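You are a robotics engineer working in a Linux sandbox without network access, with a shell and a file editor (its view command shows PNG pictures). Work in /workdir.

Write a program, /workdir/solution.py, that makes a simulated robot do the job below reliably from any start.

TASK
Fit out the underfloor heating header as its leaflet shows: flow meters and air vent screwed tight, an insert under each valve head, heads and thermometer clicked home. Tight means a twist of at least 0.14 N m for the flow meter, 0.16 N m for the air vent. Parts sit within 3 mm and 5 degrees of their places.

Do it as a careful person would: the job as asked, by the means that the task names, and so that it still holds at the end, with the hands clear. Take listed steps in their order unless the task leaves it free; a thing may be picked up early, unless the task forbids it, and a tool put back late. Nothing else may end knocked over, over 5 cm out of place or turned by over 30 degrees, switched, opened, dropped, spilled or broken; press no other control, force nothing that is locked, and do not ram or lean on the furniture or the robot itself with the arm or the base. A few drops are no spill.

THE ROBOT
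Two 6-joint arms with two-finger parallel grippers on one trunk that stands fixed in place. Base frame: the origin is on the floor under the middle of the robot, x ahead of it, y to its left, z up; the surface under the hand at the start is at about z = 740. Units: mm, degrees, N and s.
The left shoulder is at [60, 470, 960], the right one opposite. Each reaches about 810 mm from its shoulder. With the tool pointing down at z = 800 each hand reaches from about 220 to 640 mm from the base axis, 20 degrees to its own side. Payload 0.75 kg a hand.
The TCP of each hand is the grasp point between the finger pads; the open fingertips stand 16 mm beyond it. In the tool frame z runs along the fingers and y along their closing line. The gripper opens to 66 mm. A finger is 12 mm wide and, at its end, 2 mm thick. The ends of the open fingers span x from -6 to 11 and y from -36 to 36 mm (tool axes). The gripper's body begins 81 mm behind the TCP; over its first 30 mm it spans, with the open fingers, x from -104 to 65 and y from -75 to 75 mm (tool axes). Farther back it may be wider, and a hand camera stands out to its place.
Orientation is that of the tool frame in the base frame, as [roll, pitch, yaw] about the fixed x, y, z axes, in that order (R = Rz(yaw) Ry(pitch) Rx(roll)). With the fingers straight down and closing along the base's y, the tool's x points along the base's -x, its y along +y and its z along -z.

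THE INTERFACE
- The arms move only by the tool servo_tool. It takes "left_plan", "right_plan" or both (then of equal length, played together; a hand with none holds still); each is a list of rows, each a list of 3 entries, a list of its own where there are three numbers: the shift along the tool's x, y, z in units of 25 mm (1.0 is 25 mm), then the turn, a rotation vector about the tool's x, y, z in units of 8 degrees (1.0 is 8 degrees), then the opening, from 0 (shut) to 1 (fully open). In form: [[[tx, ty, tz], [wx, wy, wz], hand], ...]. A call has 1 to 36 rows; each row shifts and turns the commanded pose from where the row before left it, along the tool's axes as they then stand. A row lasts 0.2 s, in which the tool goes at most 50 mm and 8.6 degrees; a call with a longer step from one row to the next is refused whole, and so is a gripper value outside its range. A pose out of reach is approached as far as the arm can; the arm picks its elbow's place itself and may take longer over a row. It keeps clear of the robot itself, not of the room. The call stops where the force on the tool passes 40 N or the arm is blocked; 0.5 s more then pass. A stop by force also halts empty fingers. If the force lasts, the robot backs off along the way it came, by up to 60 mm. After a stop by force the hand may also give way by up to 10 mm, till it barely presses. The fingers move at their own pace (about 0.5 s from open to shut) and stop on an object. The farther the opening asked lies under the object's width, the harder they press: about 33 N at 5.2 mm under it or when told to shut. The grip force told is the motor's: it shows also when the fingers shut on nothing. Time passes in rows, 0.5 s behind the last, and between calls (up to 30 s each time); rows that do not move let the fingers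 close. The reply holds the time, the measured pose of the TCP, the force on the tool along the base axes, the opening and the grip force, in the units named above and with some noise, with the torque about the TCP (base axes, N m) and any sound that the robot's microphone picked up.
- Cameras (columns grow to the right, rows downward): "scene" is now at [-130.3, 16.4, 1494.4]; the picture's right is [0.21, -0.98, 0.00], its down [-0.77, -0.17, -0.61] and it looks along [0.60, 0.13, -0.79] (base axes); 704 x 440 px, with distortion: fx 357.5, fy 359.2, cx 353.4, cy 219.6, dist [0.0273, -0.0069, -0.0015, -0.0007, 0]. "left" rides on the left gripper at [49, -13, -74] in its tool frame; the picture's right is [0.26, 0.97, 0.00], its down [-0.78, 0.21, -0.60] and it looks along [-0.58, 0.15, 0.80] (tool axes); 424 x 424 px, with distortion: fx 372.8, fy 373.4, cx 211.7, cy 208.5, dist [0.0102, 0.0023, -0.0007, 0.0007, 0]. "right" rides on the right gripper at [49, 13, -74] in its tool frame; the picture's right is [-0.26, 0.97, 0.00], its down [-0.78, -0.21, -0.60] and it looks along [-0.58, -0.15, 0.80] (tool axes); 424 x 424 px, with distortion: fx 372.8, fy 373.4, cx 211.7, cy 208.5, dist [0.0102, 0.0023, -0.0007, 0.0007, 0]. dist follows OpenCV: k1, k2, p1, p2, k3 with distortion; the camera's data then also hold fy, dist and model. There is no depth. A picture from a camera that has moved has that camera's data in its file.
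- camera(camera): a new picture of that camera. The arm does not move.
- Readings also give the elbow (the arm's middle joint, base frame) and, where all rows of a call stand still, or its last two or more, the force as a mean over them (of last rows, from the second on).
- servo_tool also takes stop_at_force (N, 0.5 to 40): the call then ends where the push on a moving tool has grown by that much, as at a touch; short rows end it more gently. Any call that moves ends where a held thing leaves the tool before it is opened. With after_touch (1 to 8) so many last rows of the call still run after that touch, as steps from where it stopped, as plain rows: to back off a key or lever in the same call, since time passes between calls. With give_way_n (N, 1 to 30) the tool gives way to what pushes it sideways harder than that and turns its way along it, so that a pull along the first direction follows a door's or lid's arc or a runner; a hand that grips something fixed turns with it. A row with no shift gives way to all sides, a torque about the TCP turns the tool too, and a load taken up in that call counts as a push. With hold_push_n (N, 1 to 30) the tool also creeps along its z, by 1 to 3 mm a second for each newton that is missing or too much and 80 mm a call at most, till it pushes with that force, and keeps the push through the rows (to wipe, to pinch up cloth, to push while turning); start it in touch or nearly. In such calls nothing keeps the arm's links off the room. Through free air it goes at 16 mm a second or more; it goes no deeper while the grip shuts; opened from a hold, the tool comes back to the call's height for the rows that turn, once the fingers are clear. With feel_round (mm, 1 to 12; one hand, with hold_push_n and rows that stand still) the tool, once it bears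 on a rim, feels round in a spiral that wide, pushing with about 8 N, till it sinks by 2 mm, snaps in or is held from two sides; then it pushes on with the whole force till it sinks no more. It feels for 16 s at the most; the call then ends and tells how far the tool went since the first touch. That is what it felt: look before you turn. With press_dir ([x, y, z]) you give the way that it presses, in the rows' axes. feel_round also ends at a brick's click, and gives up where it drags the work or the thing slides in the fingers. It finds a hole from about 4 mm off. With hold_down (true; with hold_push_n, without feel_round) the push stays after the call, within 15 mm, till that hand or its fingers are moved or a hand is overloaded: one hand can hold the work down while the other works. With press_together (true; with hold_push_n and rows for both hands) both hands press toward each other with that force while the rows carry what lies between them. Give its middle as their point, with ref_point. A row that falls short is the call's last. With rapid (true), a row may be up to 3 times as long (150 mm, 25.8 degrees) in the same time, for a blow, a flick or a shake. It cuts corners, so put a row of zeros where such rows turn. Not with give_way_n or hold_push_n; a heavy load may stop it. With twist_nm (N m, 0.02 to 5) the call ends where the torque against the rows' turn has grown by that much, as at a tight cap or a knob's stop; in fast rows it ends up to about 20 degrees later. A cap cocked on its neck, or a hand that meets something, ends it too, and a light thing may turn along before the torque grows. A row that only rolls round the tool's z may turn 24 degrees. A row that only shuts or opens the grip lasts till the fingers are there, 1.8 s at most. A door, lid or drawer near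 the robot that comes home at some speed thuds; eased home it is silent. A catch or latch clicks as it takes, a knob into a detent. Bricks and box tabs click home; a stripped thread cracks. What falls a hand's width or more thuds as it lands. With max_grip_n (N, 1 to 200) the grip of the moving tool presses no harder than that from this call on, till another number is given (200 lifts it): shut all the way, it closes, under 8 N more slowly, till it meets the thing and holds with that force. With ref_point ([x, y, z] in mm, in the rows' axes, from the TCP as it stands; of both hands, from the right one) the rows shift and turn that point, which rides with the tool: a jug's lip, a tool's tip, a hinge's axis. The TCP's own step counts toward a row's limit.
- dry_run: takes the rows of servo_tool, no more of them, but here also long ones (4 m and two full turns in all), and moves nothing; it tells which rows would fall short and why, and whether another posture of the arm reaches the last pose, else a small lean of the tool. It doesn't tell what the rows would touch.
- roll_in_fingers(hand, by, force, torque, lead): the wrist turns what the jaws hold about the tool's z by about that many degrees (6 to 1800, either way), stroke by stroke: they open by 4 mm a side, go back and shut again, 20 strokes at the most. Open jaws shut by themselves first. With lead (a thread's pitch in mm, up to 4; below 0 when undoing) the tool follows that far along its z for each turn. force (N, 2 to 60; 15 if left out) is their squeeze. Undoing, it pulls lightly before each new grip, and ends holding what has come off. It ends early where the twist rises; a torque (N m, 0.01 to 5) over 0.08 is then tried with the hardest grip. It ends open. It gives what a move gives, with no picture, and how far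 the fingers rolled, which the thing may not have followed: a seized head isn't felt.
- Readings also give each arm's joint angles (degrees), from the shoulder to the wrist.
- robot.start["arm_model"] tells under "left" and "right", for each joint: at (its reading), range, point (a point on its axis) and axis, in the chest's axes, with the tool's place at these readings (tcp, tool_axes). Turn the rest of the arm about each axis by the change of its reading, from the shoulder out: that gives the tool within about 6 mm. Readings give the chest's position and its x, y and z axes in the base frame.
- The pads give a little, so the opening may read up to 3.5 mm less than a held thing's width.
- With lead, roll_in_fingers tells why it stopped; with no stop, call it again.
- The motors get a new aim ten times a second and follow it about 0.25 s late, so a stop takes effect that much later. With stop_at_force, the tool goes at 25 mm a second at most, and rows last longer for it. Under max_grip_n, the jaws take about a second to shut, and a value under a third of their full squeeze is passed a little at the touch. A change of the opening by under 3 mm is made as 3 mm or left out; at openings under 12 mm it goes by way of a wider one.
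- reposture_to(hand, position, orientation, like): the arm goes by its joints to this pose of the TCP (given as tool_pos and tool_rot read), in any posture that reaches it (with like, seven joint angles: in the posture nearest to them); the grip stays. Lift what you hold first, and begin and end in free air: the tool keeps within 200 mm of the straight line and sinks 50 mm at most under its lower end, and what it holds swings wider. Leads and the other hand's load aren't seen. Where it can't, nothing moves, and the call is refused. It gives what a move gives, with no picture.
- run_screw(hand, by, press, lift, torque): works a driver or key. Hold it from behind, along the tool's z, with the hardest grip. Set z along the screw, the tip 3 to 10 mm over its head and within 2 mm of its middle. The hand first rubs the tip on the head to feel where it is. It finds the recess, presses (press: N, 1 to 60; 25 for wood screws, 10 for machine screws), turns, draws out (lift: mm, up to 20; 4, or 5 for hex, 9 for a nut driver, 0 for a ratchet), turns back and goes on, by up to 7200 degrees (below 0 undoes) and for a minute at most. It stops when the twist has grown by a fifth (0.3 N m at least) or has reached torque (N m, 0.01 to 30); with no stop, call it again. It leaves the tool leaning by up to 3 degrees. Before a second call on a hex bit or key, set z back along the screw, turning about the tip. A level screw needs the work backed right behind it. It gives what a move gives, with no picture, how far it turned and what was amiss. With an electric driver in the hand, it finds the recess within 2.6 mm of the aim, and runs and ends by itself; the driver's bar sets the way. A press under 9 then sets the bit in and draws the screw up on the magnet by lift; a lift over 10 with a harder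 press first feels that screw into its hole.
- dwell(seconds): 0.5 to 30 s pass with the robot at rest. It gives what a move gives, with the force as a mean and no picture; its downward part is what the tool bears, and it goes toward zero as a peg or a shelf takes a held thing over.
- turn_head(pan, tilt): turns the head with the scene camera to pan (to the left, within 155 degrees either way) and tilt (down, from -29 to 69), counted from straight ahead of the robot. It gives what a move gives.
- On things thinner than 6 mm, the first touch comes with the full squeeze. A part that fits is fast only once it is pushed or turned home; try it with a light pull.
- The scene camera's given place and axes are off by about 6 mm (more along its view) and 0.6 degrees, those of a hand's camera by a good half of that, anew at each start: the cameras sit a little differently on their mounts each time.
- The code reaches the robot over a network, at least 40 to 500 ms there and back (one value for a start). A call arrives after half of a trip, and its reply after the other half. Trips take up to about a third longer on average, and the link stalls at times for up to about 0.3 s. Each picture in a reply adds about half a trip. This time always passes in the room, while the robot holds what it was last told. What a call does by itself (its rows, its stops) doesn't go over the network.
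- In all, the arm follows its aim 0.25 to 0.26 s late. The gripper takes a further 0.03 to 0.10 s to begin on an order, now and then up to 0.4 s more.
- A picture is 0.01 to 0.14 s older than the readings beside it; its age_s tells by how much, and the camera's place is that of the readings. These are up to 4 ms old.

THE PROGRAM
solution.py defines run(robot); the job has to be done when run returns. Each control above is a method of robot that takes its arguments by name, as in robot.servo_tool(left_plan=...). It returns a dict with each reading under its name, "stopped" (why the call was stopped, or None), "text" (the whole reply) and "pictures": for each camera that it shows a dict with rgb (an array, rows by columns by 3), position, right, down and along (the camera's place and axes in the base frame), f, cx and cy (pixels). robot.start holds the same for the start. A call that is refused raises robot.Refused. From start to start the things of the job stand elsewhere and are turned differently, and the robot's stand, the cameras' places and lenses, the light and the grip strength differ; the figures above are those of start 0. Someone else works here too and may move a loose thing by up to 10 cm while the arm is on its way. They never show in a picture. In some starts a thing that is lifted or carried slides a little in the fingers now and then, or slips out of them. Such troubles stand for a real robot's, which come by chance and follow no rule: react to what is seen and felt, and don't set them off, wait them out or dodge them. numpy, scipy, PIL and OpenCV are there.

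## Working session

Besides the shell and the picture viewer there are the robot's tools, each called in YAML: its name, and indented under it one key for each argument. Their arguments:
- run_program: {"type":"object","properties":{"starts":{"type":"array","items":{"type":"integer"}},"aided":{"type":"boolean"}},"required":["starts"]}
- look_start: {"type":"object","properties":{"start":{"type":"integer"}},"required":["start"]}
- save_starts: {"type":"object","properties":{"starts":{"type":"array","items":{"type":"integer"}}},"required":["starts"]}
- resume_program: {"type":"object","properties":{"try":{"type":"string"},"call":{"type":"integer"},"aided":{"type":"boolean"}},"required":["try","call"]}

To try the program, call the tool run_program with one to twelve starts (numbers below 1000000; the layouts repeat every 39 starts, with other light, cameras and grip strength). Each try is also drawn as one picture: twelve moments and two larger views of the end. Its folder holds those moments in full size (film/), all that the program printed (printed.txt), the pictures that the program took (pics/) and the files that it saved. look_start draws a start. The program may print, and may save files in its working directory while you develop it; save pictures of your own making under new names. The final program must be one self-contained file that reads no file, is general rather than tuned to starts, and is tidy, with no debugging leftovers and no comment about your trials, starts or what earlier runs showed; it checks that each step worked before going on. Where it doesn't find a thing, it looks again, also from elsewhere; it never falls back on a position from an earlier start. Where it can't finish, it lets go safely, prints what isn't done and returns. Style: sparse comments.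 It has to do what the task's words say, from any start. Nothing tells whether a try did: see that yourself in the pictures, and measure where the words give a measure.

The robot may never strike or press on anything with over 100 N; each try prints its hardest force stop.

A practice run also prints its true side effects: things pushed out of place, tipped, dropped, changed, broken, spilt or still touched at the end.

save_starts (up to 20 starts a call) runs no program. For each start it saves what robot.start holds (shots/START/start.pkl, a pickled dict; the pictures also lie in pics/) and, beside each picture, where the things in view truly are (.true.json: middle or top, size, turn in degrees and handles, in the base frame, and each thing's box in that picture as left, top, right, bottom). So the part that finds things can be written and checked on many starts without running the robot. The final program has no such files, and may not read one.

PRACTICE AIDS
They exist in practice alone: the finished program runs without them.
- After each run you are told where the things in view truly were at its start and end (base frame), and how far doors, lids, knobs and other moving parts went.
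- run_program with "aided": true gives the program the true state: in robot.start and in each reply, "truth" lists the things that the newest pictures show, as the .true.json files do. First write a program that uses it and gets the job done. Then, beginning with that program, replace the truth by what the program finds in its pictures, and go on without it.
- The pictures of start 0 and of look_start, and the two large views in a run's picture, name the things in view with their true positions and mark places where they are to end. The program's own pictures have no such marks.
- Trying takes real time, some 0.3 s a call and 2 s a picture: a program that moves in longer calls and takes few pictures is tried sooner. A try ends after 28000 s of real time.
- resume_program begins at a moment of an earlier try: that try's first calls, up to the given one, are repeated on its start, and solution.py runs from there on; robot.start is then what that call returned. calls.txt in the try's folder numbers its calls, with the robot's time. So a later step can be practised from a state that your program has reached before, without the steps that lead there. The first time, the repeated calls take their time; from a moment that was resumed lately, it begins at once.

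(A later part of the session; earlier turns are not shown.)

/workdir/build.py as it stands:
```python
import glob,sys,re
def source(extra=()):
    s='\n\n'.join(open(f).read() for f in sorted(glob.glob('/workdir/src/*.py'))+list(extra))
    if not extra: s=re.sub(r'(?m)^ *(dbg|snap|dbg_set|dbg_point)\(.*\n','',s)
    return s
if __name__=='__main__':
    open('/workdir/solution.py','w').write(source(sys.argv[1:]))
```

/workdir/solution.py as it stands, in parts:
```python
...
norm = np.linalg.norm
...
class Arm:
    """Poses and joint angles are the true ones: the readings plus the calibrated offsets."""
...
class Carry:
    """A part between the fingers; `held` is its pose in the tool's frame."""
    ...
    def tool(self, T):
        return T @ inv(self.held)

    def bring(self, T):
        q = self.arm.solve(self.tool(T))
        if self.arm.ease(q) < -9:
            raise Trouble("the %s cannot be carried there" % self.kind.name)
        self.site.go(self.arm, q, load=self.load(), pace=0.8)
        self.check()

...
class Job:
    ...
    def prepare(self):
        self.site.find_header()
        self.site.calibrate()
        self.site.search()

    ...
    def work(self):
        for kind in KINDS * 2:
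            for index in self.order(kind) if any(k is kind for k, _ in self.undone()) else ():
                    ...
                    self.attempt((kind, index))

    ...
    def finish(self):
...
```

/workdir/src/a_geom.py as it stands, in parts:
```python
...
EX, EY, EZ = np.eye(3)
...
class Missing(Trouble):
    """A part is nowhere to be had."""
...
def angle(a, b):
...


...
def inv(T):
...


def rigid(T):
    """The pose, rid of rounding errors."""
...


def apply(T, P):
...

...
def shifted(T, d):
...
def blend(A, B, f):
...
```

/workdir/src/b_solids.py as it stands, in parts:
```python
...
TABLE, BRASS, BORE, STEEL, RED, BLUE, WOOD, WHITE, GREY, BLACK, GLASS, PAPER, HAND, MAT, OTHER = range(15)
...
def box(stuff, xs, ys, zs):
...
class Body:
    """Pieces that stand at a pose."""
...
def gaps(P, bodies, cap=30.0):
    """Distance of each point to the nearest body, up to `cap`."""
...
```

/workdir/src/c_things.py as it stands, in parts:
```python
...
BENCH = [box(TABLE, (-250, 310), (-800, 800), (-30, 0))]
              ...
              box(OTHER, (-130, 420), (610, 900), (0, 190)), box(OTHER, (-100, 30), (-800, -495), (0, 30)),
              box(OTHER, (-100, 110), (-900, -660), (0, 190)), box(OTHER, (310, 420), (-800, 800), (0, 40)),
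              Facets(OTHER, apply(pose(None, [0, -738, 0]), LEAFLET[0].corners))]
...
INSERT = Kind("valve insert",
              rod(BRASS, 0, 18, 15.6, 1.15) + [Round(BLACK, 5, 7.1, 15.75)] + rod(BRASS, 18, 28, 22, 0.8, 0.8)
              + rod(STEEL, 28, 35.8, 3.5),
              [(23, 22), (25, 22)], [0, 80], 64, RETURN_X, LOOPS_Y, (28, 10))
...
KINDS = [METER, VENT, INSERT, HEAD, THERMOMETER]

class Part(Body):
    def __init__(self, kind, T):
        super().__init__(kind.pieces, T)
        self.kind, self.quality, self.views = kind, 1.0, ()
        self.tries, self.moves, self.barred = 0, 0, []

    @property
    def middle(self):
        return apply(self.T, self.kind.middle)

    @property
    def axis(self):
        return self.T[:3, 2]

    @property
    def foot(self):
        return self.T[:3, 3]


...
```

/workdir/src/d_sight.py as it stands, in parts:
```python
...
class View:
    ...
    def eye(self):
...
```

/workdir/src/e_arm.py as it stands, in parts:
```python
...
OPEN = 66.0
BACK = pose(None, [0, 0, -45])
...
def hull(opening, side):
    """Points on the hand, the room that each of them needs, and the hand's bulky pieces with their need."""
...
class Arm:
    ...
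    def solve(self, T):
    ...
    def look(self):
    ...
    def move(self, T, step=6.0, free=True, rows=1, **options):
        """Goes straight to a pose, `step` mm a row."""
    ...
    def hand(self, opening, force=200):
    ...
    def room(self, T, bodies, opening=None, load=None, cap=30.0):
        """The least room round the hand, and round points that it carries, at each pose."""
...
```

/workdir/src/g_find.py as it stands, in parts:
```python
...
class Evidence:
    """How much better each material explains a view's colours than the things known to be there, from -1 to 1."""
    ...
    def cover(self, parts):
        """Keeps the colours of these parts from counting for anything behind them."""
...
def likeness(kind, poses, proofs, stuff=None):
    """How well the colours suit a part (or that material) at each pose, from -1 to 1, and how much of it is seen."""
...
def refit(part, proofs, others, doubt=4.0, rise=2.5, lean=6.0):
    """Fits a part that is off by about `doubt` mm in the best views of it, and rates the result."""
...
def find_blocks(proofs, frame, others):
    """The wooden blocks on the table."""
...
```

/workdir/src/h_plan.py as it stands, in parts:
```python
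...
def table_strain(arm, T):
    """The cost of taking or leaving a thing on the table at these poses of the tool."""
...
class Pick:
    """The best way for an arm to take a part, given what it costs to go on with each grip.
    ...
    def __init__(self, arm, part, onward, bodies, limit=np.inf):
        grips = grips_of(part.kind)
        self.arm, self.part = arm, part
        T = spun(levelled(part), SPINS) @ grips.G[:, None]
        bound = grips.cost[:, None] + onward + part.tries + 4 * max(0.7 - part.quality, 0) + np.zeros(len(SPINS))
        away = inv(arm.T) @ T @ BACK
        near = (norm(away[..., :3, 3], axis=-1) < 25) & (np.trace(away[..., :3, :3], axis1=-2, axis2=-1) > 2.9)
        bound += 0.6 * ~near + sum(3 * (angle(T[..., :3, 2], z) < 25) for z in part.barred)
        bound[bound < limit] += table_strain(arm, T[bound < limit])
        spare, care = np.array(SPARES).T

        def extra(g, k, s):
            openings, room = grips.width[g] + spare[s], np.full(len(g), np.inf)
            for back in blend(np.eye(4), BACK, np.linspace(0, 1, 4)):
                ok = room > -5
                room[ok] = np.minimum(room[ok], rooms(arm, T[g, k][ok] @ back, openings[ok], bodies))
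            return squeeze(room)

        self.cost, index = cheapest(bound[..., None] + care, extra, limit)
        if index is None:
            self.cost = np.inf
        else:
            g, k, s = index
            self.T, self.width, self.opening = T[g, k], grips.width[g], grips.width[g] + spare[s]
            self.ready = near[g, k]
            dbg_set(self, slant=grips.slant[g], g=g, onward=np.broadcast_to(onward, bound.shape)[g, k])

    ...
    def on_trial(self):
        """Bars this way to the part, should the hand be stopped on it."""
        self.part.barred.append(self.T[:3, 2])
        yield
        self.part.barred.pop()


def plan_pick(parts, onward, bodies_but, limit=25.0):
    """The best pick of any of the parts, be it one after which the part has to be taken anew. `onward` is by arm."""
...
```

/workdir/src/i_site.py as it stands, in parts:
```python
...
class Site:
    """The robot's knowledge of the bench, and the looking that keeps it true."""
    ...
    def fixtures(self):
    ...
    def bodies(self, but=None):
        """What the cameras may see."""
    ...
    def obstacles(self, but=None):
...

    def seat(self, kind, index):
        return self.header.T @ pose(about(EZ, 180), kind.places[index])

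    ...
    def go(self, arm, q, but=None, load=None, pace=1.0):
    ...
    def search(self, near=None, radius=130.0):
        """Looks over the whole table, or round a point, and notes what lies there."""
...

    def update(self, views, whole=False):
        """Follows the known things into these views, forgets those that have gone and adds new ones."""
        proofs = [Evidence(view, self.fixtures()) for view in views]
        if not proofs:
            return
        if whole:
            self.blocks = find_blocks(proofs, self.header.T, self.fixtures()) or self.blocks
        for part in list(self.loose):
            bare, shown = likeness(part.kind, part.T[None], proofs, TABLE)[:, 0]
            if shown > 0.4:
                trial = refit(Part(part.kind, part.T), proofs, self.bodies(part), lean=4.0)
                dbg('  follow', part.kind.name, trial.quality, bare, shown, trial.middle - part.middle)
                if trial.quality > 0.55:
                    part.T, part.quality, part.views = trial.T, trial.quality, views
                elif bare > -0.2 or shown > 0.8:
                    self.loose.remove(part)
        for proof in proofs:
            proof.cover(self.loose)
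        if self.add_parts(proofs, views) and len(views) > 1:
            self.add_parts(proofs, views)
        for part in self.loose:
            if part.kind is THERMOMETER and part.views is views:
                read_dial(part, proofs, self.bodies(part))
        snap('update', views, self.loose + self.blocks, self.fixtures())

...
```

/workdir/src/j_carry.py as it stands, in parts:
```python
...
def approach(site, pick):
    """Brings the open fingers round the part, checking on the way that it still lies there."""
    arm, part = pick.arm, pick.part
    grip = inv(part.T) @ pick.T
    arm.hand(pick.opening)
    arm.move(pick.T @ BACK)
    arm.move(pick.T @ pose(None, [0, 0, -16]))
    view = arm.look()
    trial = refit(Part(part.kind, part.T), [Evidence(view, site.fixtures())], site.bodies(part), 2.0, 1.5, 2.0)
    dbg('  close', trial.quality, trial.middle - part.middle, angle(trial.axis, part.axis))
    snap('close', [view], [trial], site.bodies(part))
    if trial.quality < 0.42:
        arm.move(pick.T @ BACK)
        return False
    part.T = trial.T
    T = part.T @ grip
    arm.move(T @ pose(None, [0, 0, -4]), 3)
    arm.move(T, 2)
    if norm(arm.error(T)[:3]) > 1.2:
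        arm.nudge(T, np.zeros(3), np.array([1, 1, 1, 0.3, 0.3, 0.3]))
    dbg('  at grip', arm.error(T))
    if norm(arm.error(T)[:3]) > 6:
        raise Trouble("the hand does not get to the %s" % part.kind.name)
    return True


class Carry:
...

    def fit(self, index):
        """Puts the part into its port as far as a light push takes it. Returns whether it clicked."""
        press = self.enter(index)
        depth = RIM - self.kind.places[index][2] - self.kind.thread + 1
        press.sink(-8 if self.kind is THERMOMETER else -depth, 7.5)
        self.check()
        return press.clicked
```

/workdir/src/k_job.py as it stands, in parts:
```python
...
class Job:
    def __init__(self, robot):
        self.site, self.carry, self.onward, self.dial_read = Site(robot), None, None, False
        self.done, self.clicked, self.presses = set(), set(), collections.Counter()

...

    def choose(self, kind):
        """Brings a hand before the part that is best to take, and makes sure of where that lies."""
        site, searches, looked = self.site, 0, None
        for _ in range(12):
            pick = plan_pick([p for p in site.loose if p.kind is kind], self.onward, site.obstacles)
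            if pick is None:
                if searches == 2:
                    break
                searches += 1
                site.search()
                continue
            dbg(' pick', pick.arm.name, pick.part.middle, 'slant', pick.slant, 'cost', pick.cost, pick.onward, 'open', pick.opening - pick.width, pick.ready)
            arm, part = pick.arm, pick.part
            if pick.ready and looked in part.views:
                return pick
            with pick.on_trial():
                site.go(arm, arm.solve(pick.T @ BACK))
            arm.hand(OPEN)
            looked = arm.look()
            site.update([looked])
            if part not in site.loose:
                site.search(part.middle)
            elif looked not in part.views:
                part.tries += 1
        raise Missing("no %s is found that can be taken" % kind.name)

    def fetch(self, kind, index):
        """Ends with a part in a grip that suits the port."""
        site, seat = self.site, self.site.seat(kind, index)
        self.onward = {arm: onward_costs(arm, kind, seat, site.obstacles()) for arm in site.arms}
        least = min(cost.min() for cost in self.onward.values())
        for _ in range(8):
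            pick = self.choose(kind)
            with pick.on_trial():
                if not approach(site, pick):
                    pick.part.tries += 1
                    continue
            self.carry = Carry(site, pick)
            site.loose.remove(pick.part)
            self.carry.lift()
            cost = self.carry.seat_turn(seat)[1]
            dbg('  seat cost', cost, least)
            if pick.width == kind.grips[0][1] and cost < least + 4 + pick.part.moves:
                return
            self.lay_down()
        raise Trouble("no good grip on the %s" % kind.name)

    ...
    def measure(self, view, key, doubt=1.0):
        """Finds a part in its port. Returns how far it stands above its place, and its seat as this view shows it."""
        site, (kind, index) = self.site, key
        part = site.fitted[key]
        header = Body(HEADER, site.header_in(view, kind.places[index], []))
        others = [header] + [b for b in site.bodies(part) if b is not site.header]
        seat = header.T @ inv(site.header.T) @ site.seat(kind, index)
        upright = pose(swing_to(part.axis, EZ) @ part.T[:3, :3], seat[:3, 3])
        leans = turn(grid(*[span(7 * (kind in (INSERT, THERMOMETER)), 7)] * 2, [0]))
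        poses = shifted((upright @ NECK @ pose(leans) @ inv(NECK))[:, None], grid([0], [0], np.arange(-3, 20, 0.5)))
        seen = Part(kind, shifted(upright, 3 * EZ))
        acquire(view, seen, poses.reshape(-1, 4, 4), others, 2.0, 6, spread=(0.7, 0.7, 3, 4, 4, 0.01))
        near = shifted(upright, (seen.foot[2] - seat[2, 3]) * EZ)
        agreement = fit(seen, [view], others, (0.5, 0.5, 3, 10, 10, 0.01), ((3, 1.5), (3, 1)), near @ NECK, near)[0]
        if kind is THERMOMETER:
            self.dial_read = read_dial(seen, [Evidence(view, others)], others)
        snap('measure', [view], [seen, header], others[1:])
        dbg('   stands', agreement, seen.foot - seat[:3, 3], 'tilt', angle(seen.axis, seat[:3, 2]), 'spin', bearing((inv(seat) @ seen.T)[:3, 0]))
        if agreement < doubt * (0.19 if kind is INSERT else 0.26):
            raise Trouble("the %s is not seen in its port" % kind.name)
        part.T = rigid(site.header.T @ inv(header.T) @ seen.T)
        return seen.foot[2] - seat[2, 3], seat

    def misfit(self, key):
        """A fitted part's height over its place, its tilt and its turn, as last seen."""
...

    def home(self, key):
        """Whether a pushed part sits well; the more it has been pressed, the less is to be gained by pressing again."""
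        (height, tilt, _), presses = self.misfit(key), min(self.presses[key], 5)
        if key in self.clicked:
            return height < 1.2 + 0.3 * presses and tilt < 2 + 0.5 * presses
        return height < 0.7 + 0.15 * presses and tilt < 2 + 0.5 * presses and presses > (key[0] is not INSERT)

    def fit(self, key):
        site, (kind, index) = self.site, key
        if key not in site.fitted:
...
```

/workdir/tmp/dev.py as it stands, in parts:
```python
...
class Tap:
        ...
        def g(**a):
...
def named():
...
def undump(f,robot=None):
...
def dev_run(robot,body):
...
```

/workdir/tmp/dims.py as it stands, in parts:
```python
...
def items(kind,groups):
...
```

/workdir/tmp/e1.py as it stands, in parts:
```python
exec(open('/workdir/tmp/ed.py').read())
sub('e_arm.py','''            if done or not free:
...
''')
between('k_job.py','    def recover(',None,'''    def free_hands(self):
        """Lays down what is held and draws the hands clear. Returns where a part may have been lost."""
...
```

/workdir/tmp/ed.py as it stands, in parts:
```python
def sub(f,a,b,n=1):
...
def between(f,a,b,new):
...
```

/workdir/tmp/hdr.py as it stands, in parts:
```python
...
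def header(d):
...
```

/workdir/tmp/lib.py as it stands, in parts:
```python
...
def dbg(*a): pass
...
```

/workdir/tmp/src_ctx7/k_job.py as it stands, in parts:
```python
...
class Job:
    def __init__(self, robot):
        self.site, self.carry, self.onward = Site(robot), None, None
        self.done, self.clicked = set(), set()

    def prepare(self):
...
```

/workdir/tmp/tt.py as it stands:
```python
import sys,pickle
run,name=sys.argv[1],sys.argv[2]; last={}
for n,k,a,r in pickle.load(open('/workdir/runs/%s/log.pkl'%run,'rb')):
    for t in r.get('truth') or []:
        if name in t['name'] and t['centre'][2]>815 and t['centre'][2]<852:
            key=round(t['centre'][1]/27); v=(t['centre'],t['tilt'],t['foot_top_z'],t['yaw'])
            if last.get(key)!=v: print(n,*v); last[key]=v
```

View /workdir/tmp/a.png

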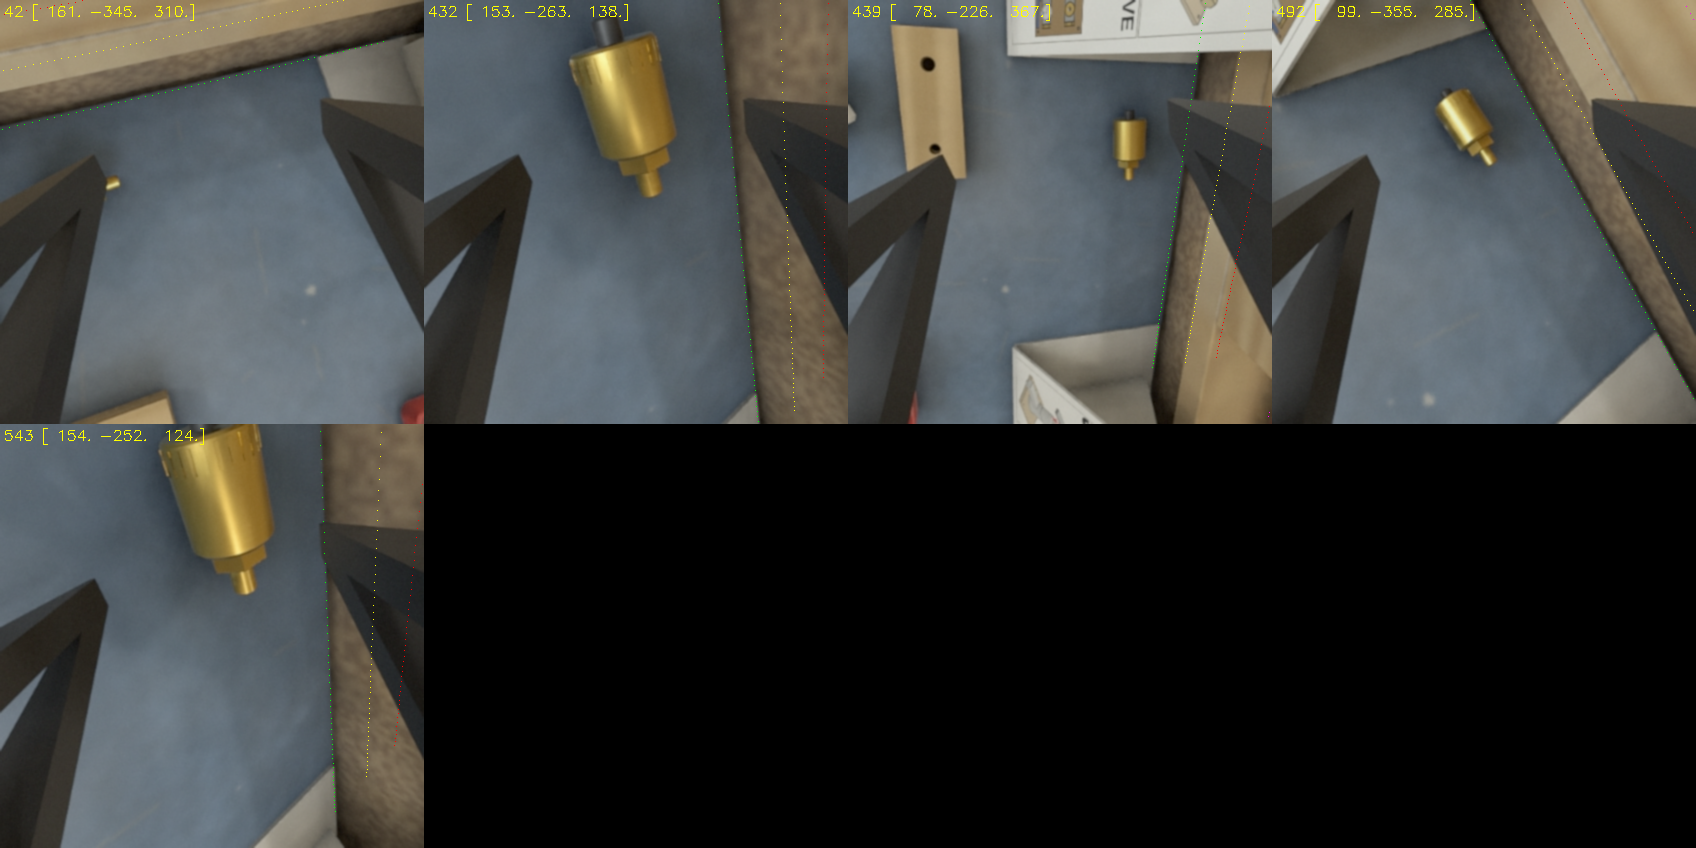

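```bash
cd /workdir && export OMP_NUM_THREADS=1 OPENBLAS_NUM_THREADS=1 && cat > tmp/why.py <<'E'
exec(open('/workdir/tmp/vw.py').read())
def explain(site,pick):
    arm,T=pick.arm,pick.T
    P,need,_=hull(round(pick.opening),arm.side); o=[]
    for b in site.obstacles(pick.part):
        r=min(arm.room(T@k,[b],pick.opening) for k in blend(np.eye(4),BACK,[0,.33,.66,1]))
        if r<4: g=gaps(apply(T,P),[b])-need; o.append('%s %.1f %s'%(getattr(b,'kind',None) and b.kind.name or [k for k,v in named().items() if v is b.pieces],r,P[g.argmin()].round()))
    print(' ',pick.part.kind.name,pick.part.middle.round(),arm.name,'cost %.1f slant %d w %d+%d strain %.1f'%(pick.cost,pick.slant,pick.width,pick.opening-pick.width,table_strain(arm,T[None])[0]),'z',T[:3,2],'slope %.2f'%T[2,1],'q',arm.solve(T).round(),o)
if sys.argv[0].endswith('why.py'):
    job=undump(open('runs/%s/state/%s.pkl'%(sys.argv[1],sys.argv[2]),'rb')); site=job.site; kind=KINDS[int(sys.argv[3])]
    for p in site.loose:
        if p.kind is kind:
            p.tries=0; p.barred=[]
            for a in site.arms:
                t=time.time(); pick=Pick(a,p,0,site.obstacles(p),60)
                if pick.cost<99: explain(site,pick); print(time.time()-t)
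    print(site.header.T[:3])
E
python3 tmp/why.py 031_start35 427 1; python3 tmp/why.py 031_start35 488 1; python3 tmp/why.py 031_start34 308 0;  python3 tmp/why.py 031_start31 716 2
```

```text
  air vent [ 740. -271.  755.] right cost 10.2 slant -100 w 32+5 strain 2.8 z [ 0.62  0.19 -0.76] slope 0.64 q [16. 64. 50.  1. 25. 98.] ["['BENCH'] -0.8 [ -2. -20.  16.]"]
0.26575708389282227
[[  1.     0.     0.   503.9 ]
 [ -0.     1.     0.    16.27]
 [  0.     0.     1.   739.88]]
  air vent [ 741. -271.  751.] right cost 38.6 slant -100 w 32+5 strain 3.2 z [ 0.62  0.19 -0.76] slope 0.64 q [16. 65. 49.  2. 25. 97.] ["['BENCH'] -4.9 [ -2. -20.  16.]"]
0.12765741348266602
[[  1.     0.     0.   503.9 ]
 [ -0.     1.     0.    16.27]
 [  0.     0.     1.   739.88]]
  flow meter [471. 194. 752.] left cost 9.9 slant 70 w 15+5 strain 1.5 z [ 0.46  0.52 -0.72] slope -0.64 q [  53.   48.   87.  -48.   66. -117.] ["['HEADER'] 0.2 [-2. 23. -9.]", "['BENCH'] 1.1 [-2. 12. 16.]", "['b0'] -0.7 [ -2. -12.  16.]"]
8.752034664154053
[[  1.    -0.01   0.   510.29]
 [  0.01   1.     0.    23.6 ]
 [  0.     0.     1.   739.45]]
  valve insert [450. 133. 761.] left cost 0.7 slant -10 w 22+14 strain 0.0 z [ 0.02 -0.19 -0.98] slope 0.00 q [ 38.  43.  84.  11.  47. 125.] []
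0.3307678699493408
  valve insert [713. 223. 760.] left cost 2.3 slant 44 w 22+14 strain 1.1 z [ 0.65 -0.22 -0.73] slope 0.00 q [21. 62. 56. -6. 19.  8.] []
0.19796109199523926
[[  1.     0.01   0.   506.82]
 [ -0.01   1.     0.   -33.06]
 [  0.     0.     1.   738.79]]
```

```bash
cd /workdir && python3 tmp/slips.py 031; python3 tmp/mv.py 031 | cut -c1-200; awk '$1>=640 && $1<=716' runs/031_start31/log.txt | grep -v header | cut -c1-130 | awk '/ F /{l=$0; c++; next} {if(l){print l" ("c")"; l="";c=0} print}'; python3 tmp/tt.py 031_start31 insert | head -20
```

```text
031_start34 618 left [339.9, 52.8, 826.6] [426.9, 40.3, 877.1] 20.4 rows 14 row 10 (
031_start38 932 right [407.2, -76.7, 771.2] [404.8, -75.1, 806.8] 39.2 rows 12 row 8 (r
031_start30
   flow meter 243 -> 244 d 12 tilt 91 90 [358. 400. 753.]
   flow meter 243 -> 246 d 12 tilt 91 90 [367. 400. 753.]
   flow meter 393 -> 394 d 13 tilt 90 90 [399. 186. 753.]
   flow meter 395 -> 396 d 6 tilt 90 90 [396. 191. 753.]
031_start31
   flow meter 335 -> 336 d 11 tilt 90 90 [357. 289. 753.]
   flow meter 337 -> 338 d 7 tilt 90 90 [350. 288. 753.]
   valve head 1212 -> 1217 d 96 tilt 89 90 [ 415. -263.  769.]
   valve head 1217 -> 1218 d 11 tilt 90 90 [ 420. -258.  760.]
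   valve head 1212 -> 1326 d 40 tilt 89 90 [ 358. -261.  770.]
   valve head 1326 -> 1327 d 11 tilt 90 90 [ 354. -264.  760.]
   valve head 1536 -> 1542 d 50 tilt 89 90 [ 311. -172.  768.]
   valve head 1542 -> 1543 d 8 tilt 90 90 [ 312. -172.  760.]
031_start32
   flow meter 207 -> 342 d 58 tilt 99 92 [421. 237. 764.]
   flow meter 342 -> 343 d 11 tilt 92 91 [423. 237. 753.]
031_start33
   flow meter 78 -> 243 d 45 tilt 90 90 [373. 169. 753.]
031_start34
   valve insert 615 -> 618 d 79 tilt 0 80 [330. -25. 751.]
   valve insert 714 -> 719 d 40 tilt 80 80 [309.   7. 761.]
   valve insert 719 -> 720 d 10 tilt 80 80 [311.   8. 751.]
   valve insert 721 -> 722 d 6 tilt 80 80 [316.   5. 751.]
   valve head 927 -> 932 d 64 tilt 89 91 [ 312. -179.  769.]
   valve head 932 -> 933 d 9 tilt 91 90 [ 311. -181.  760.]
031_start35
   air vent 557 -> 558 d 12 tilt 91 90 [ 434. -350.  756.]
   air vent 559 -> 560 d 7 tilt 90 90 [ 428. -354.  756.]
   valve insert 790 -> 847 d 93 tilt 0 80 [328.  89. 751.]
031_start36
   flow meter 340 -> 341 d 9 tilt 89 89 [317.  99. 753.]
   flow meter 340 -> 343 d 10 tilt 89 90 [316. 100. 753.]
031_start37
   air vent 550 -> 551 d 8 tilt 90 90 [ 362. -327.  756.]
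   air vent 550 -> 553 d 8 tilt 90 90 [ 361. -327.  756.]
031_start38
   flow meter 327 -> 333 d 79 tilt 90 91 [317. 194. 764.]
   flow meter 333 -> 334 d 11 tilt 91 91 [317. 195. 753.]
031_start39
   air vent 453 -> 454 d 10 tilt 90 90 [ 311. -220.  756.]
   air vent 455 -> 456 d 6 tilt 90 90 [ 316. -217.  756.]
   air vent 455 -> 457 d 8 tilt 90 90 [ 304. -224.  756.]
   valve head 898 -> 899 d 50 tilt 89 90 [ 413. -142.  760.]
   valve head 919 -> 986 d 57 tilt 90 91 [ 388. -193.  768.]
   valve head 986 -> 987 d 9 tilt 91 90 [ 392. -190.  760.]
   valve head 1070 -> 1076 d 103 tilt 89 90 [357.  36. 768.]
   valve head 1076 -> 1077 d 7 tilt 90 91 [360.  34. 762.]
   valve head 1078 -> 1079 d 4 tilt 91 90 [360.  38. 760.]
031_start40
   flow meter 71 -> 76 d 97 tilt 79 90 [363.  70. 767.]
   flow meter 76 -> 77 d 14 tilt 90 90 [362.  70. 753.]
   flow meter 78 -> 79 d 7 tilt 90 90 [355.  71. 753.]
   flow meter 230 -> 231 d 12 tilt 90 90 [407. 243. 753.]
   flow meter 230 -> 233 d 12 tilt 90 90 [404. 243. 753.]
   flow meter 245 -> 405 d 48 tilt 90 90 [366. 272. 761.]
   flow meter 405 -> 406 d 8 tilt 90 90 [366. 270. 753.]
   valve head 890 -> 891 d 84 tilt 89 90 [ 461. -376.  760.]
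031_start41
   flow meter 430 -> 431 d 10 tilt 90 90 [361. 348. 753.]
   flow meter 432 -> 433 d 6 tilt 90 90 [355. 349. 753.]
   air vent 585 -> 586 d 10 tilt 90 90 [ 367. -402.  756.]
642      F 15.00 off [0.1 -0.9 1.3] bias [-0.8 -0.3 0.0] [-8.1 8.0 19.2] 10.00 (3)
643      rocked [-1.6 0.4 1.1] [10.9 -10.2 9.4]
645      F 22.50 off [0.6 0.6 1.0] bias [-0.1 -0.3 0.0] [0.5 -0.4 26.2] 10.00 (2)
651    stands 0.25 [0.1 -0.4 -0.0] tilt 3.47 spin 83.45
651   press left slant 32.00
654    stands 0.24 [0.1 -0.4 1.6] tilt 4.06 spin 83.43
662      F 7.50 off [1.8 -0.7 1.1] bias [0.7 0.0 0.0] [-12.7 13.3 10.6] 10.30 (4)
663      rocked [2.3 -0.2 1.3] [15.4 -19.4 3.4]
665      F 12.50 off [0.7 0.8 1.3] bias [-0.6 0.0 0.0] [13.1 -16.1 4.5] 10.30 (2)
671    stands 0.23 [0.1 -0.3 1.6] tilt 3.80 spin 83.44
671   press right slant 20.00
676    stands 0.25 [0.2 0.2 1.5] tilt 2.51 spin 83.56
686      F 7.50 off [0.4 0.3 0.1] bias [-0.3 -0.1 0.0] [-13.5 -15.5 12.3] 9.70 (6)
687      rocked [0.1 -0.4 0.1] [-14.4 -16.5 12.5]
689      F 12.50 off [0.2 -0.4 0.0] bias [-0.2 -0.0 0.0] [-6.3 -6.4 19.9] 9.70 (2)
695    stands 0.25 [0.1 0.2 1.5] tilt 2.37 spin 83.58
695 TROUBLE the valve insert does not go home 
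695 == valve insert 2
695 @ begin t 2056.20 cpu 100.17
695 survey 1 1.00
697    stands 0.49 [-0.0 -0.0 4.9] tilt 0.40 spin -0.01
697   press right slant 26.00
700    stands 0.26 [-0.1 0.0 -0.5] tilt 1.64 spin -0.07
707      F 7.50 off [0.9 0.2 0.6] bias [0.0 1.5 0.0] [-8.3 -11.8 11.1] 10.50 (3)
708      rocked [-0.5 0.1 0.6] [-13.2 -19.1 9.9]
710      F 12.50 off [-0.4 0.1 0.4] bias [0.0 0.8 0.0] [-12.0 -17.3 14.0] 10.00 (2)
716    stands 0.29 [-0.1 -0.1 0.0] tilt 1.37 spin -0.12
716 == valve insert 1
716 @ begin t 2105.30 cpu 101.80
716  pick left [449.7 133.4 761.4] slant 50 cost 3.31 1.68 open 14.00 False
597 [380.0, 188.0, 817.0] 0 [799.0, 835.0] -52.0
604 [464.0, -55.0, 851.0] 1 [833.0, 870.0] -149.0
606 [466.0, -55.0, 845.0] 1 [827.0, 864.0] -148.0
607 [466.0, -56.0, 845.0] 1 [827.0, 864.0] -148.0
608 [465.0, -56.0, 843.0] 1 [825.0, 861.0] -148.0
609 [464.0, -55.0, 840.0] 1 [821.0, 858.0] -149.0
610 [464.0, -55.0, 838.0] 1 [820.0, 856.0] -149.0
611 [464.0, -55.0, 838.0] 1 [819.0, 856.0] -148.0
612 [464.0, -55.0, 838.0] 2 [819.0, 856.0] -148.0
614 [464.0, -55.0, 837.0] 3 [819.0, 856.0] -147.0
616 [463.0, -53.0, 834.0] 9 [814.0, 854.0] -144.0
617 [464.0, -54.0, 833.0] 6 [813.0, 853.0] -142.0
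618 [464.0, -54.0, 833.0] 5 [814.0, 852.0] -142.0
619 [464.0, -54.0, 833.0] 4 [814.0, 852.0] -142.0
635 [465.0, -54.0, 833.0] 2 [814.0, 851.0] -143.0
637 [465.0, -54.0, 832.0] 1 [814.0, 850.0] -143.0
638 [465.0, -54.0, 827.0] 1 [809.0, 846.0] -143.0
639 [465.0, -54.0, 824.0] 5 [805.0, 843.0] -142.0
640 [465.0, -55.0, 823.0] 4 [804.0, 842.0] -142.0
642 [465.0, -55.0, 822.0] 1 [804.0, 840.0] -142.0
```

```bash
cd /workdir && export OMP_NUM_THREADS=1 OPENBLAS_NUM_THREADS=1 && python3 tmp/crop.py 031_start31 651 654 676 697 r=70 s=3 z=.6 c=4
```

```text
(no output)
```

View /workdir/tmp/a.png

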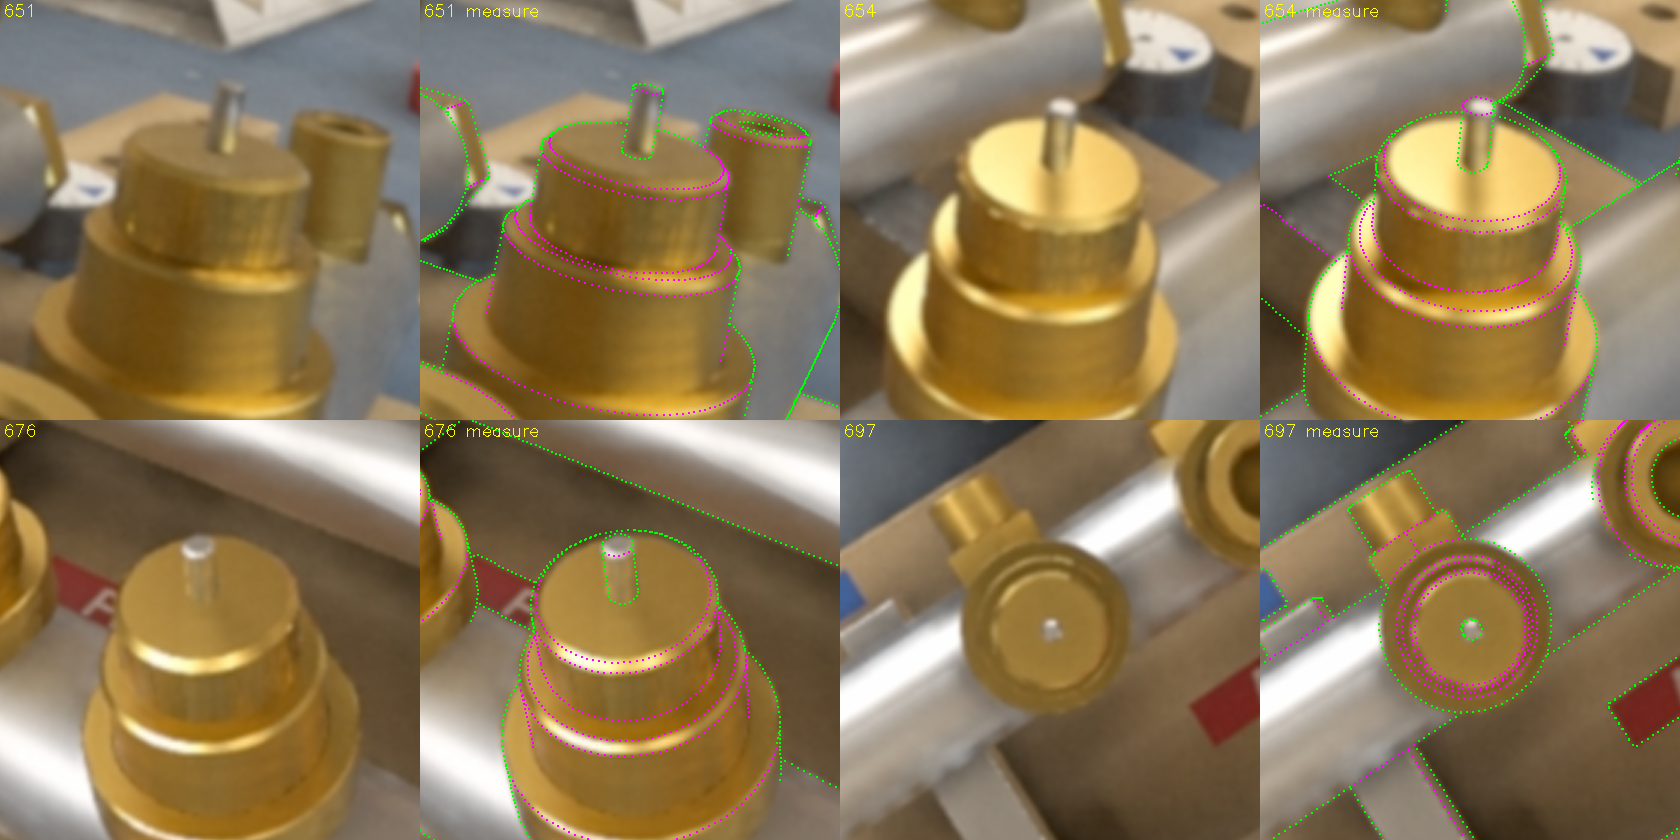

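```bash
cd /workdir && cat > tmp/a.py <<'E'
exec(open('tmp/ed.py').read())
sub('c_things.py','box(OTHER, (310, 420), (-800, 800), (0, 40))','box(OTHER, (310, 340), (-800, 800), (0, 58))')
sub('c_things.py','''class Part(Body):
    def __init__''','''class Part(Body):
    """`misses` counts the near looks that did not show it; `barred` holds ways to it that failed, with a cost."""

    def __init__''')
sub('c_things.py','self.tries, self.moves, self.barred','self.misses, self.moves, self.barred')
sub('h_plan.py','onward + part.tries + 4','onward + part.misses / 2 + 4')
sub('h_plan.py','sum(3 * (angle(T[..., :3, 2], z) < 25) for z in part.barred)','sum(cost * (angle(T[..., :3, 2], z) < 25) for z, cost in part.barred)')
sub('h_plan.py','self.part.barred.append(self.T[:3, 2])','self.part.barred.append((self.T[:3, 2], 3))')
between('k_job.py','    def choose(','    def fetch(','''    def choose(self, kind):
        """Brings a hand before the part that is best to take, and makes sure of where that lies."""
        site, searches, looked = self.site, 0, None
        for _ in range(12):
            pick = plan_pick([p for p in site.loose if p.kind is kind], self.onward, site.round_about, 25 + 20 * searches)
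            if pick is None:
                if searches == 2:
                    break
                searches += 1
                site.search()
                continue
            dbg(' pick', pick.arm.name, pick.part.middle, 'slant', pick.slant, 'cost', pick.cost, pick.onward, 'open', pick.opening - pick.width, pick.ready)
            arm, part = pick.arm, pick.part
            if pick.ready and looked in part.views:
                return pick
            with pick.on_trial():
                site.go(arm, arm.solve(pick.T @ BACK))
            arm.hand(OPEN)
            looked = arm.look()
            site.update([looked], aim=part)
            if looked not in part.views:
                self.missed(pick)
        raise Missing("no %s is found that can be taken" % kind.name)

    def missed(self, pick):
        """Looks from above whether the part has gone, or is only hard to see from the hand's place."""
        pick.part.misses += 1
        pick.part.barred.append((pick.T[:3, 2], 1))
        self.site.search(pick.part.middle)

''')
sub('k_job.py','''                if not approach(site, pick):
                    pick.part.tries += 1
                    continue
''','''                there = approach(site, pick)
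            if not there:
                self.missed(pick)
                continue
''')
sub('j_carry.py','''    if trial.quality < 0.42:
        arm.move(pick.T @ BACK)
        return False
    part.T = trial.T
''','''    if trial.quality < 0.42 - 0.17 * part.misses:
        arm.move(pick.T @ BACK)
        return False
    if trial.quality > 0.2:
        part.T = trial.T
''')
between('i_site.py','    def update(','        for proof in proofs:\n            proof.cover(self.loose)','''    def update(self, views, whole=False, aim=None):
        """Follows the known things into these views, forgets those that have gone and adds new ones.

        The part that the hand aims at is kept, and the oftener it was missed and yet was there, the less is asked."""
        proofs = [Evidence(view, self.fixtures()) for view in views]
        if not proofs:
            return
        if whole:
            self.blocks = find_blocks(proofs, self.header.T, self.fixtures()) or self.blocks
        for part in list(self.loose):
            bare, shown = likeness(part.kind, part.T[None], proofs, TABLE)[:, 0]
            if shown > 0.4 or part is aim:
                trial = refit(Part(part.kind, part.T), proofs, self.bodies(part), lean=4.0)
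                dbg('  follow', part.kind.name, trial.quality, bare, shown, trial.middle - part.middle)
                if trial.quality > 0.55:
                    part.T, part.quality, part.views = trial.T, trial.quality, views
                elif part is not aim and (bare > -0.2 or shown > 0.8 and len(views) > 1):
                    self.loose.remove(part)
                elif part is aim and trial.quality > 0.55 - 0.2 * part.misses:
                    part.T, part.views = trial.T if trial.quality > 0.3 else part.T, views
''')
sub('i_site.py','''    def seat(self''','''    def round_about(self, part):
        """The obstacles near a loose part, with the table at the level at which that is seen to lie."""
        level = apply(inv(self.header.T) @ part.T, part.kind.skin)[:, 2].min()
        bench = Body(BENCH, shifted(self.header.T, np.clip(level, -6, 2) * EZ))
        return [bench if b.pieces is BENCH else b for b in self.obstacles(part)]

    def seat(self''')
between('k_job.py','    def home(','    def fit(','''    def home(self, key):
        """Whether a pushed part sits well; the more it has been pressed, the less is to be gained by pressing again."""
        (height, tilt, _), presses = self.misfit(key), min(self.presses[key], 5)
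        if key in self.clicked:
            return height < 1.2 + 0.3 * presses and tilt < 2 + 0.5 * presses
        least, leeway = (1, 0.3) if key[0] is INSERT else (2, 0.15)
        return self.side_seen and presses >= least and height < 0.7 + leeway * presses and tilt < 2 + 0.5 * presses

''')
sub('k_job.py','''        part.T = rigid(site.header.T @ inv(header.T) @ seen.T)
''','''        part.T, self.side_seen = rigid(site.header.T @ inv(header.T) @ seen.T), angle(view.eye - seen.middle, EZ) > 20
''')
sub('k_job.py','''        self.site, self.carry, self.onward, self.dial_read = Site(robot), None, None, False
''','''        self.site, self.carry, self.onward = Site(robot), None, None
        self.dial_read = self.side_seen = False
''')
E
python3 tmp/a.py; grep -n "tries" src/*.py; ls tmp/*.pkl | head -30; cat tmp/t_plan.py | head -40
```

```text
src/e_arm.py:222:        """Goes through the poses that `path` gives from where the hand is; in free air it tries again after a stop."""
tmp/e1.pkl
tmp/e2.pkl
tmp/fing3.pkl
tmp/gt0.pkl
tmp/gt1.pkl
tmp/gt14.pkl
tmp/gt15.pkl
tmp/gt2.pkl
tmp/gt24.pkl
tmp/gt25.pkl
tmp/gt29.pkl
tmp/gt3.pkl
tmp/gt36.pkl
tmp/gt8.pkl
tmp/gt9.pkl
tmp/hdr.pkl
tmp/hdr3.pkl
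tmp/headers.pkl
tmp/hxy.pkl
exec(open('/workdir/tmp/lib.py').read())
class Rb:
    def __init__(s,k): s.start=pickle.load(open(f'shots/{k}/start.pkl','rb'))
def mksite(s):
    V,things,H,_,_=survey_data(s); P,blocks,M=gt(s); site=Site(Rb(s)); site.header.T=H; site.blocks=blocks; site.loose=[Part(k,T) for k,T in P]
    for a in site.arms: a.width=26
    return site
if __name__=='__main__':
  for s in map(int,sys.argv[1:]):
    site=mksite(s); print('start',s,site.header.T[:2,3])
    for kind in KINDS:
        n=len(kind.places); nat=site.arms[0 if kind in(METER,INSERT) else 1]; g=grips_of(kind); idx=list(range(n))[::-nat.side]
        first=next((i for i in idx if seat_costs(nat,kind,site.seat(kind,i),g.G[g.fit][::5],site.obstacles()).min()<3),idx[-1]); order=sorted(idx,key=lambda i:abs(i-first))
        for i in order:
            t=time.time(); seat=site.seat(kind,i); onward={a:onward_costs(a,kind,seat,site.obstacles()) for a in site.arms}; t1=time.time(); o=''
            for rep in range(3):
                pick,direct=plan_pick([p for p in site.loose if p.kind is kind],onward,site.obstacles)
                if pick is None: o+=' NONE'; break
                o+=' | %s sl %d open %d cost %.1f (onward %.1f)'%(pick.arm.name,pick.slant,pick.opening-pick.width,pick.cost,pick.onward)
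                if direct: break
                sp=site.spots(30.); sp=sp[(gaps(sp+10*EZ,[b for b in site.obstacles(pick.part) if b.pieces is not BENCH],60)>50)&(sp[:,0]>site.header.T[0,3]-205)&(np.abs(sp[:,1])<330)&(sp[:,0]<520)]; sp=sp[np.linspace(0,len(sp)-1,12).astype(int)]
                site.loose.remove(pick.part); sp=site.clear_spots(); site.loose.append(pick.part); pick.part.moves+=1; pick.arm.width=pick.width; T=plan_put(pick.arm,pick.part,inv(pick.T)@pick.part.T,sp,onward,site.obstacles(pick.part))
                if T is None: o+=' NOPUT'; break
                pick.part.T=T; o+=' put %s tilt %d'%(pick.part.middle[:2].round(),angle(T[:3,2],EZ))
            part=pick.part if pick else [p for p in site.loose if p.kind is kind][0]; site.loose.remove(part); part.T=seat; 
            if kind in(METER,VENT):
                st=plan_strokes(site.arms,part,site.obstacles()); o+=' || strokes '+('NONE' if st is None else '%s %d sl %d'%(st[0].name,st[2][0]-st[2][1],angle(st[1][:3,2],-EZ)))
            site.fitted[kind,i]=part
            print(' ',kind.name.split()[-1],i,'seat %.1f/%.1f'%tuple(c.min() for c in onward.values()),o,'  %.1f+%.1fs'%(t1-t,time.time()-t1),flush=True)
```

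```bash
cd /workdir && cat > tmp/x_drop.py <<'E'
def run(robot):
    import re
    m=re.search(r'start(\d+)',os.getcwd()); number=int(m.group(1)) if m else int(abs(robot.start['left_tool_pos'][0])*10)
    rng=np.random.default_rng(number); dropping=(number<80 or 200<=number<300) if m else True
    play=Arm.play; bring=Carry.bring; armed=[None]
    def bring2(self,T):
        far=norm(self.tool(T)[:3,3]-self.arm.T[:3,3])>60
        armed[0]=self if dropping and far and rng.random()<0.42 else None
        try: bring(self,T)
        finally: armed[0]=None
    def play2(self,Q,*a,**k):
        carry,armed[0]=armed[0],None
        if not carry: return play(self,Q,*a,**k)
        tap=self.robot; f=tap._r.servo_tool
        def cut(**kw):
            del tap.__dict__['servo_tool']
            rows=kw[self.name+'_plan']; n=int(rng.integers(1,len(rows)))
            kw[self.name+'_plan']=rows[:n]+[[r[0],r[1],(self.width+7)/66] for r in rows[n:n+1]]
            tap.servo_tool(**kw)
            r=tap.servo_tool(**{self.name+'_plan':[[[0,0,0],[0,0,0],0]]}); r['stopped']='the held thing left the tool'
            dbg('DROP',carry.kind.name,r[self.name+'_tool_pos'],n,len(rows))
            r2=tap.reposture_to(hand=self.name,position=r[self.name+'_tool_pos'],orientation=r[self.name+'_tool_rot'],like=r[self.name+'_joint angles']); r2['stopped']=r['stopped']
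            return r2
        tap.servo_tool=cut
        return play(self,Q,*a,**k)
    Arm.play=play2; Carry.bring=bring2
    def body(job,resumed):
        dbg('cwd',os.getcwd(),dropping)
        job.prepare(); job.work(); job.finish()
    dev_run(robot,body)
E
python3 build.py tmp/dev.py tmp/x_drop.py; cp solution.py tmp/sol_032.py; export OMP_NUM_THREADS=1 OPENBLAS_NUM_THREADS=1; sed -i 's/site.obstacles(p),60/site.round_about(p),60/; s/p.tries=0/p.misses=0/; s/site.obstacles(pick.part)/site.round_about(pick.part)/' tmp/why.py;  python3 tmp/why.py 031_start35 427 1; python3 tmp/why.py 031_start35 488 1; python3 tmp/why.py 031_start34 308 0
```

```text
  air vent [ 740. -271.  755.] right cost 9.2 slant -100 w 32+9 strain 2.8 z [ 0.62  0.19 -0.76] slope 0.64 q [16. 64. 50.  1. 25. 98.] ["['BENCH'] -0.8 [ -2. -22.  16.]"]
0.2716507911682129
[[  1.     0.     0.   503.9 ]
 [ -0.     1.     0.    16.27]
 [  0.     0.     1.   739.88]]
  air vent [ 741. -271.  751.] right cost 9.0 slant -100 w 32+9 strain 3.2 z [ 0.62  0.19 -0.76] slope 0.64 q [16. 65. 49.  2. 25. 97.] ["['BENCH'] -0.8 [ -2. -22.  16.]"]
0.21355056762695312
[[  1.     0.     0.   503.9 ]
 [ -0.     1.     0.    16.27]
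 [  0.     0.     1.   739.88]]
  flow meter [471. 194. 752.] left cost 9.9 slant 70 w 15+5 strain 1.5 z [ 0.46  0.52 -0.72] slope -0.64 q [  53.   48.   87.  -48.   66. -117.] ["['HEADER'] 0.2 [-2. 23. -9.]", "['BENCH'] 1.9 [-2. 12. 16.]", "['b0'] -0.7 [ -2. -12.  16.]"]
8.563601970672607
[[  1.    -0.01   0.   510.29]
 [  0.01   1.     0.    23.6 ]
 [  0.     0.     1.   739.45]]
```

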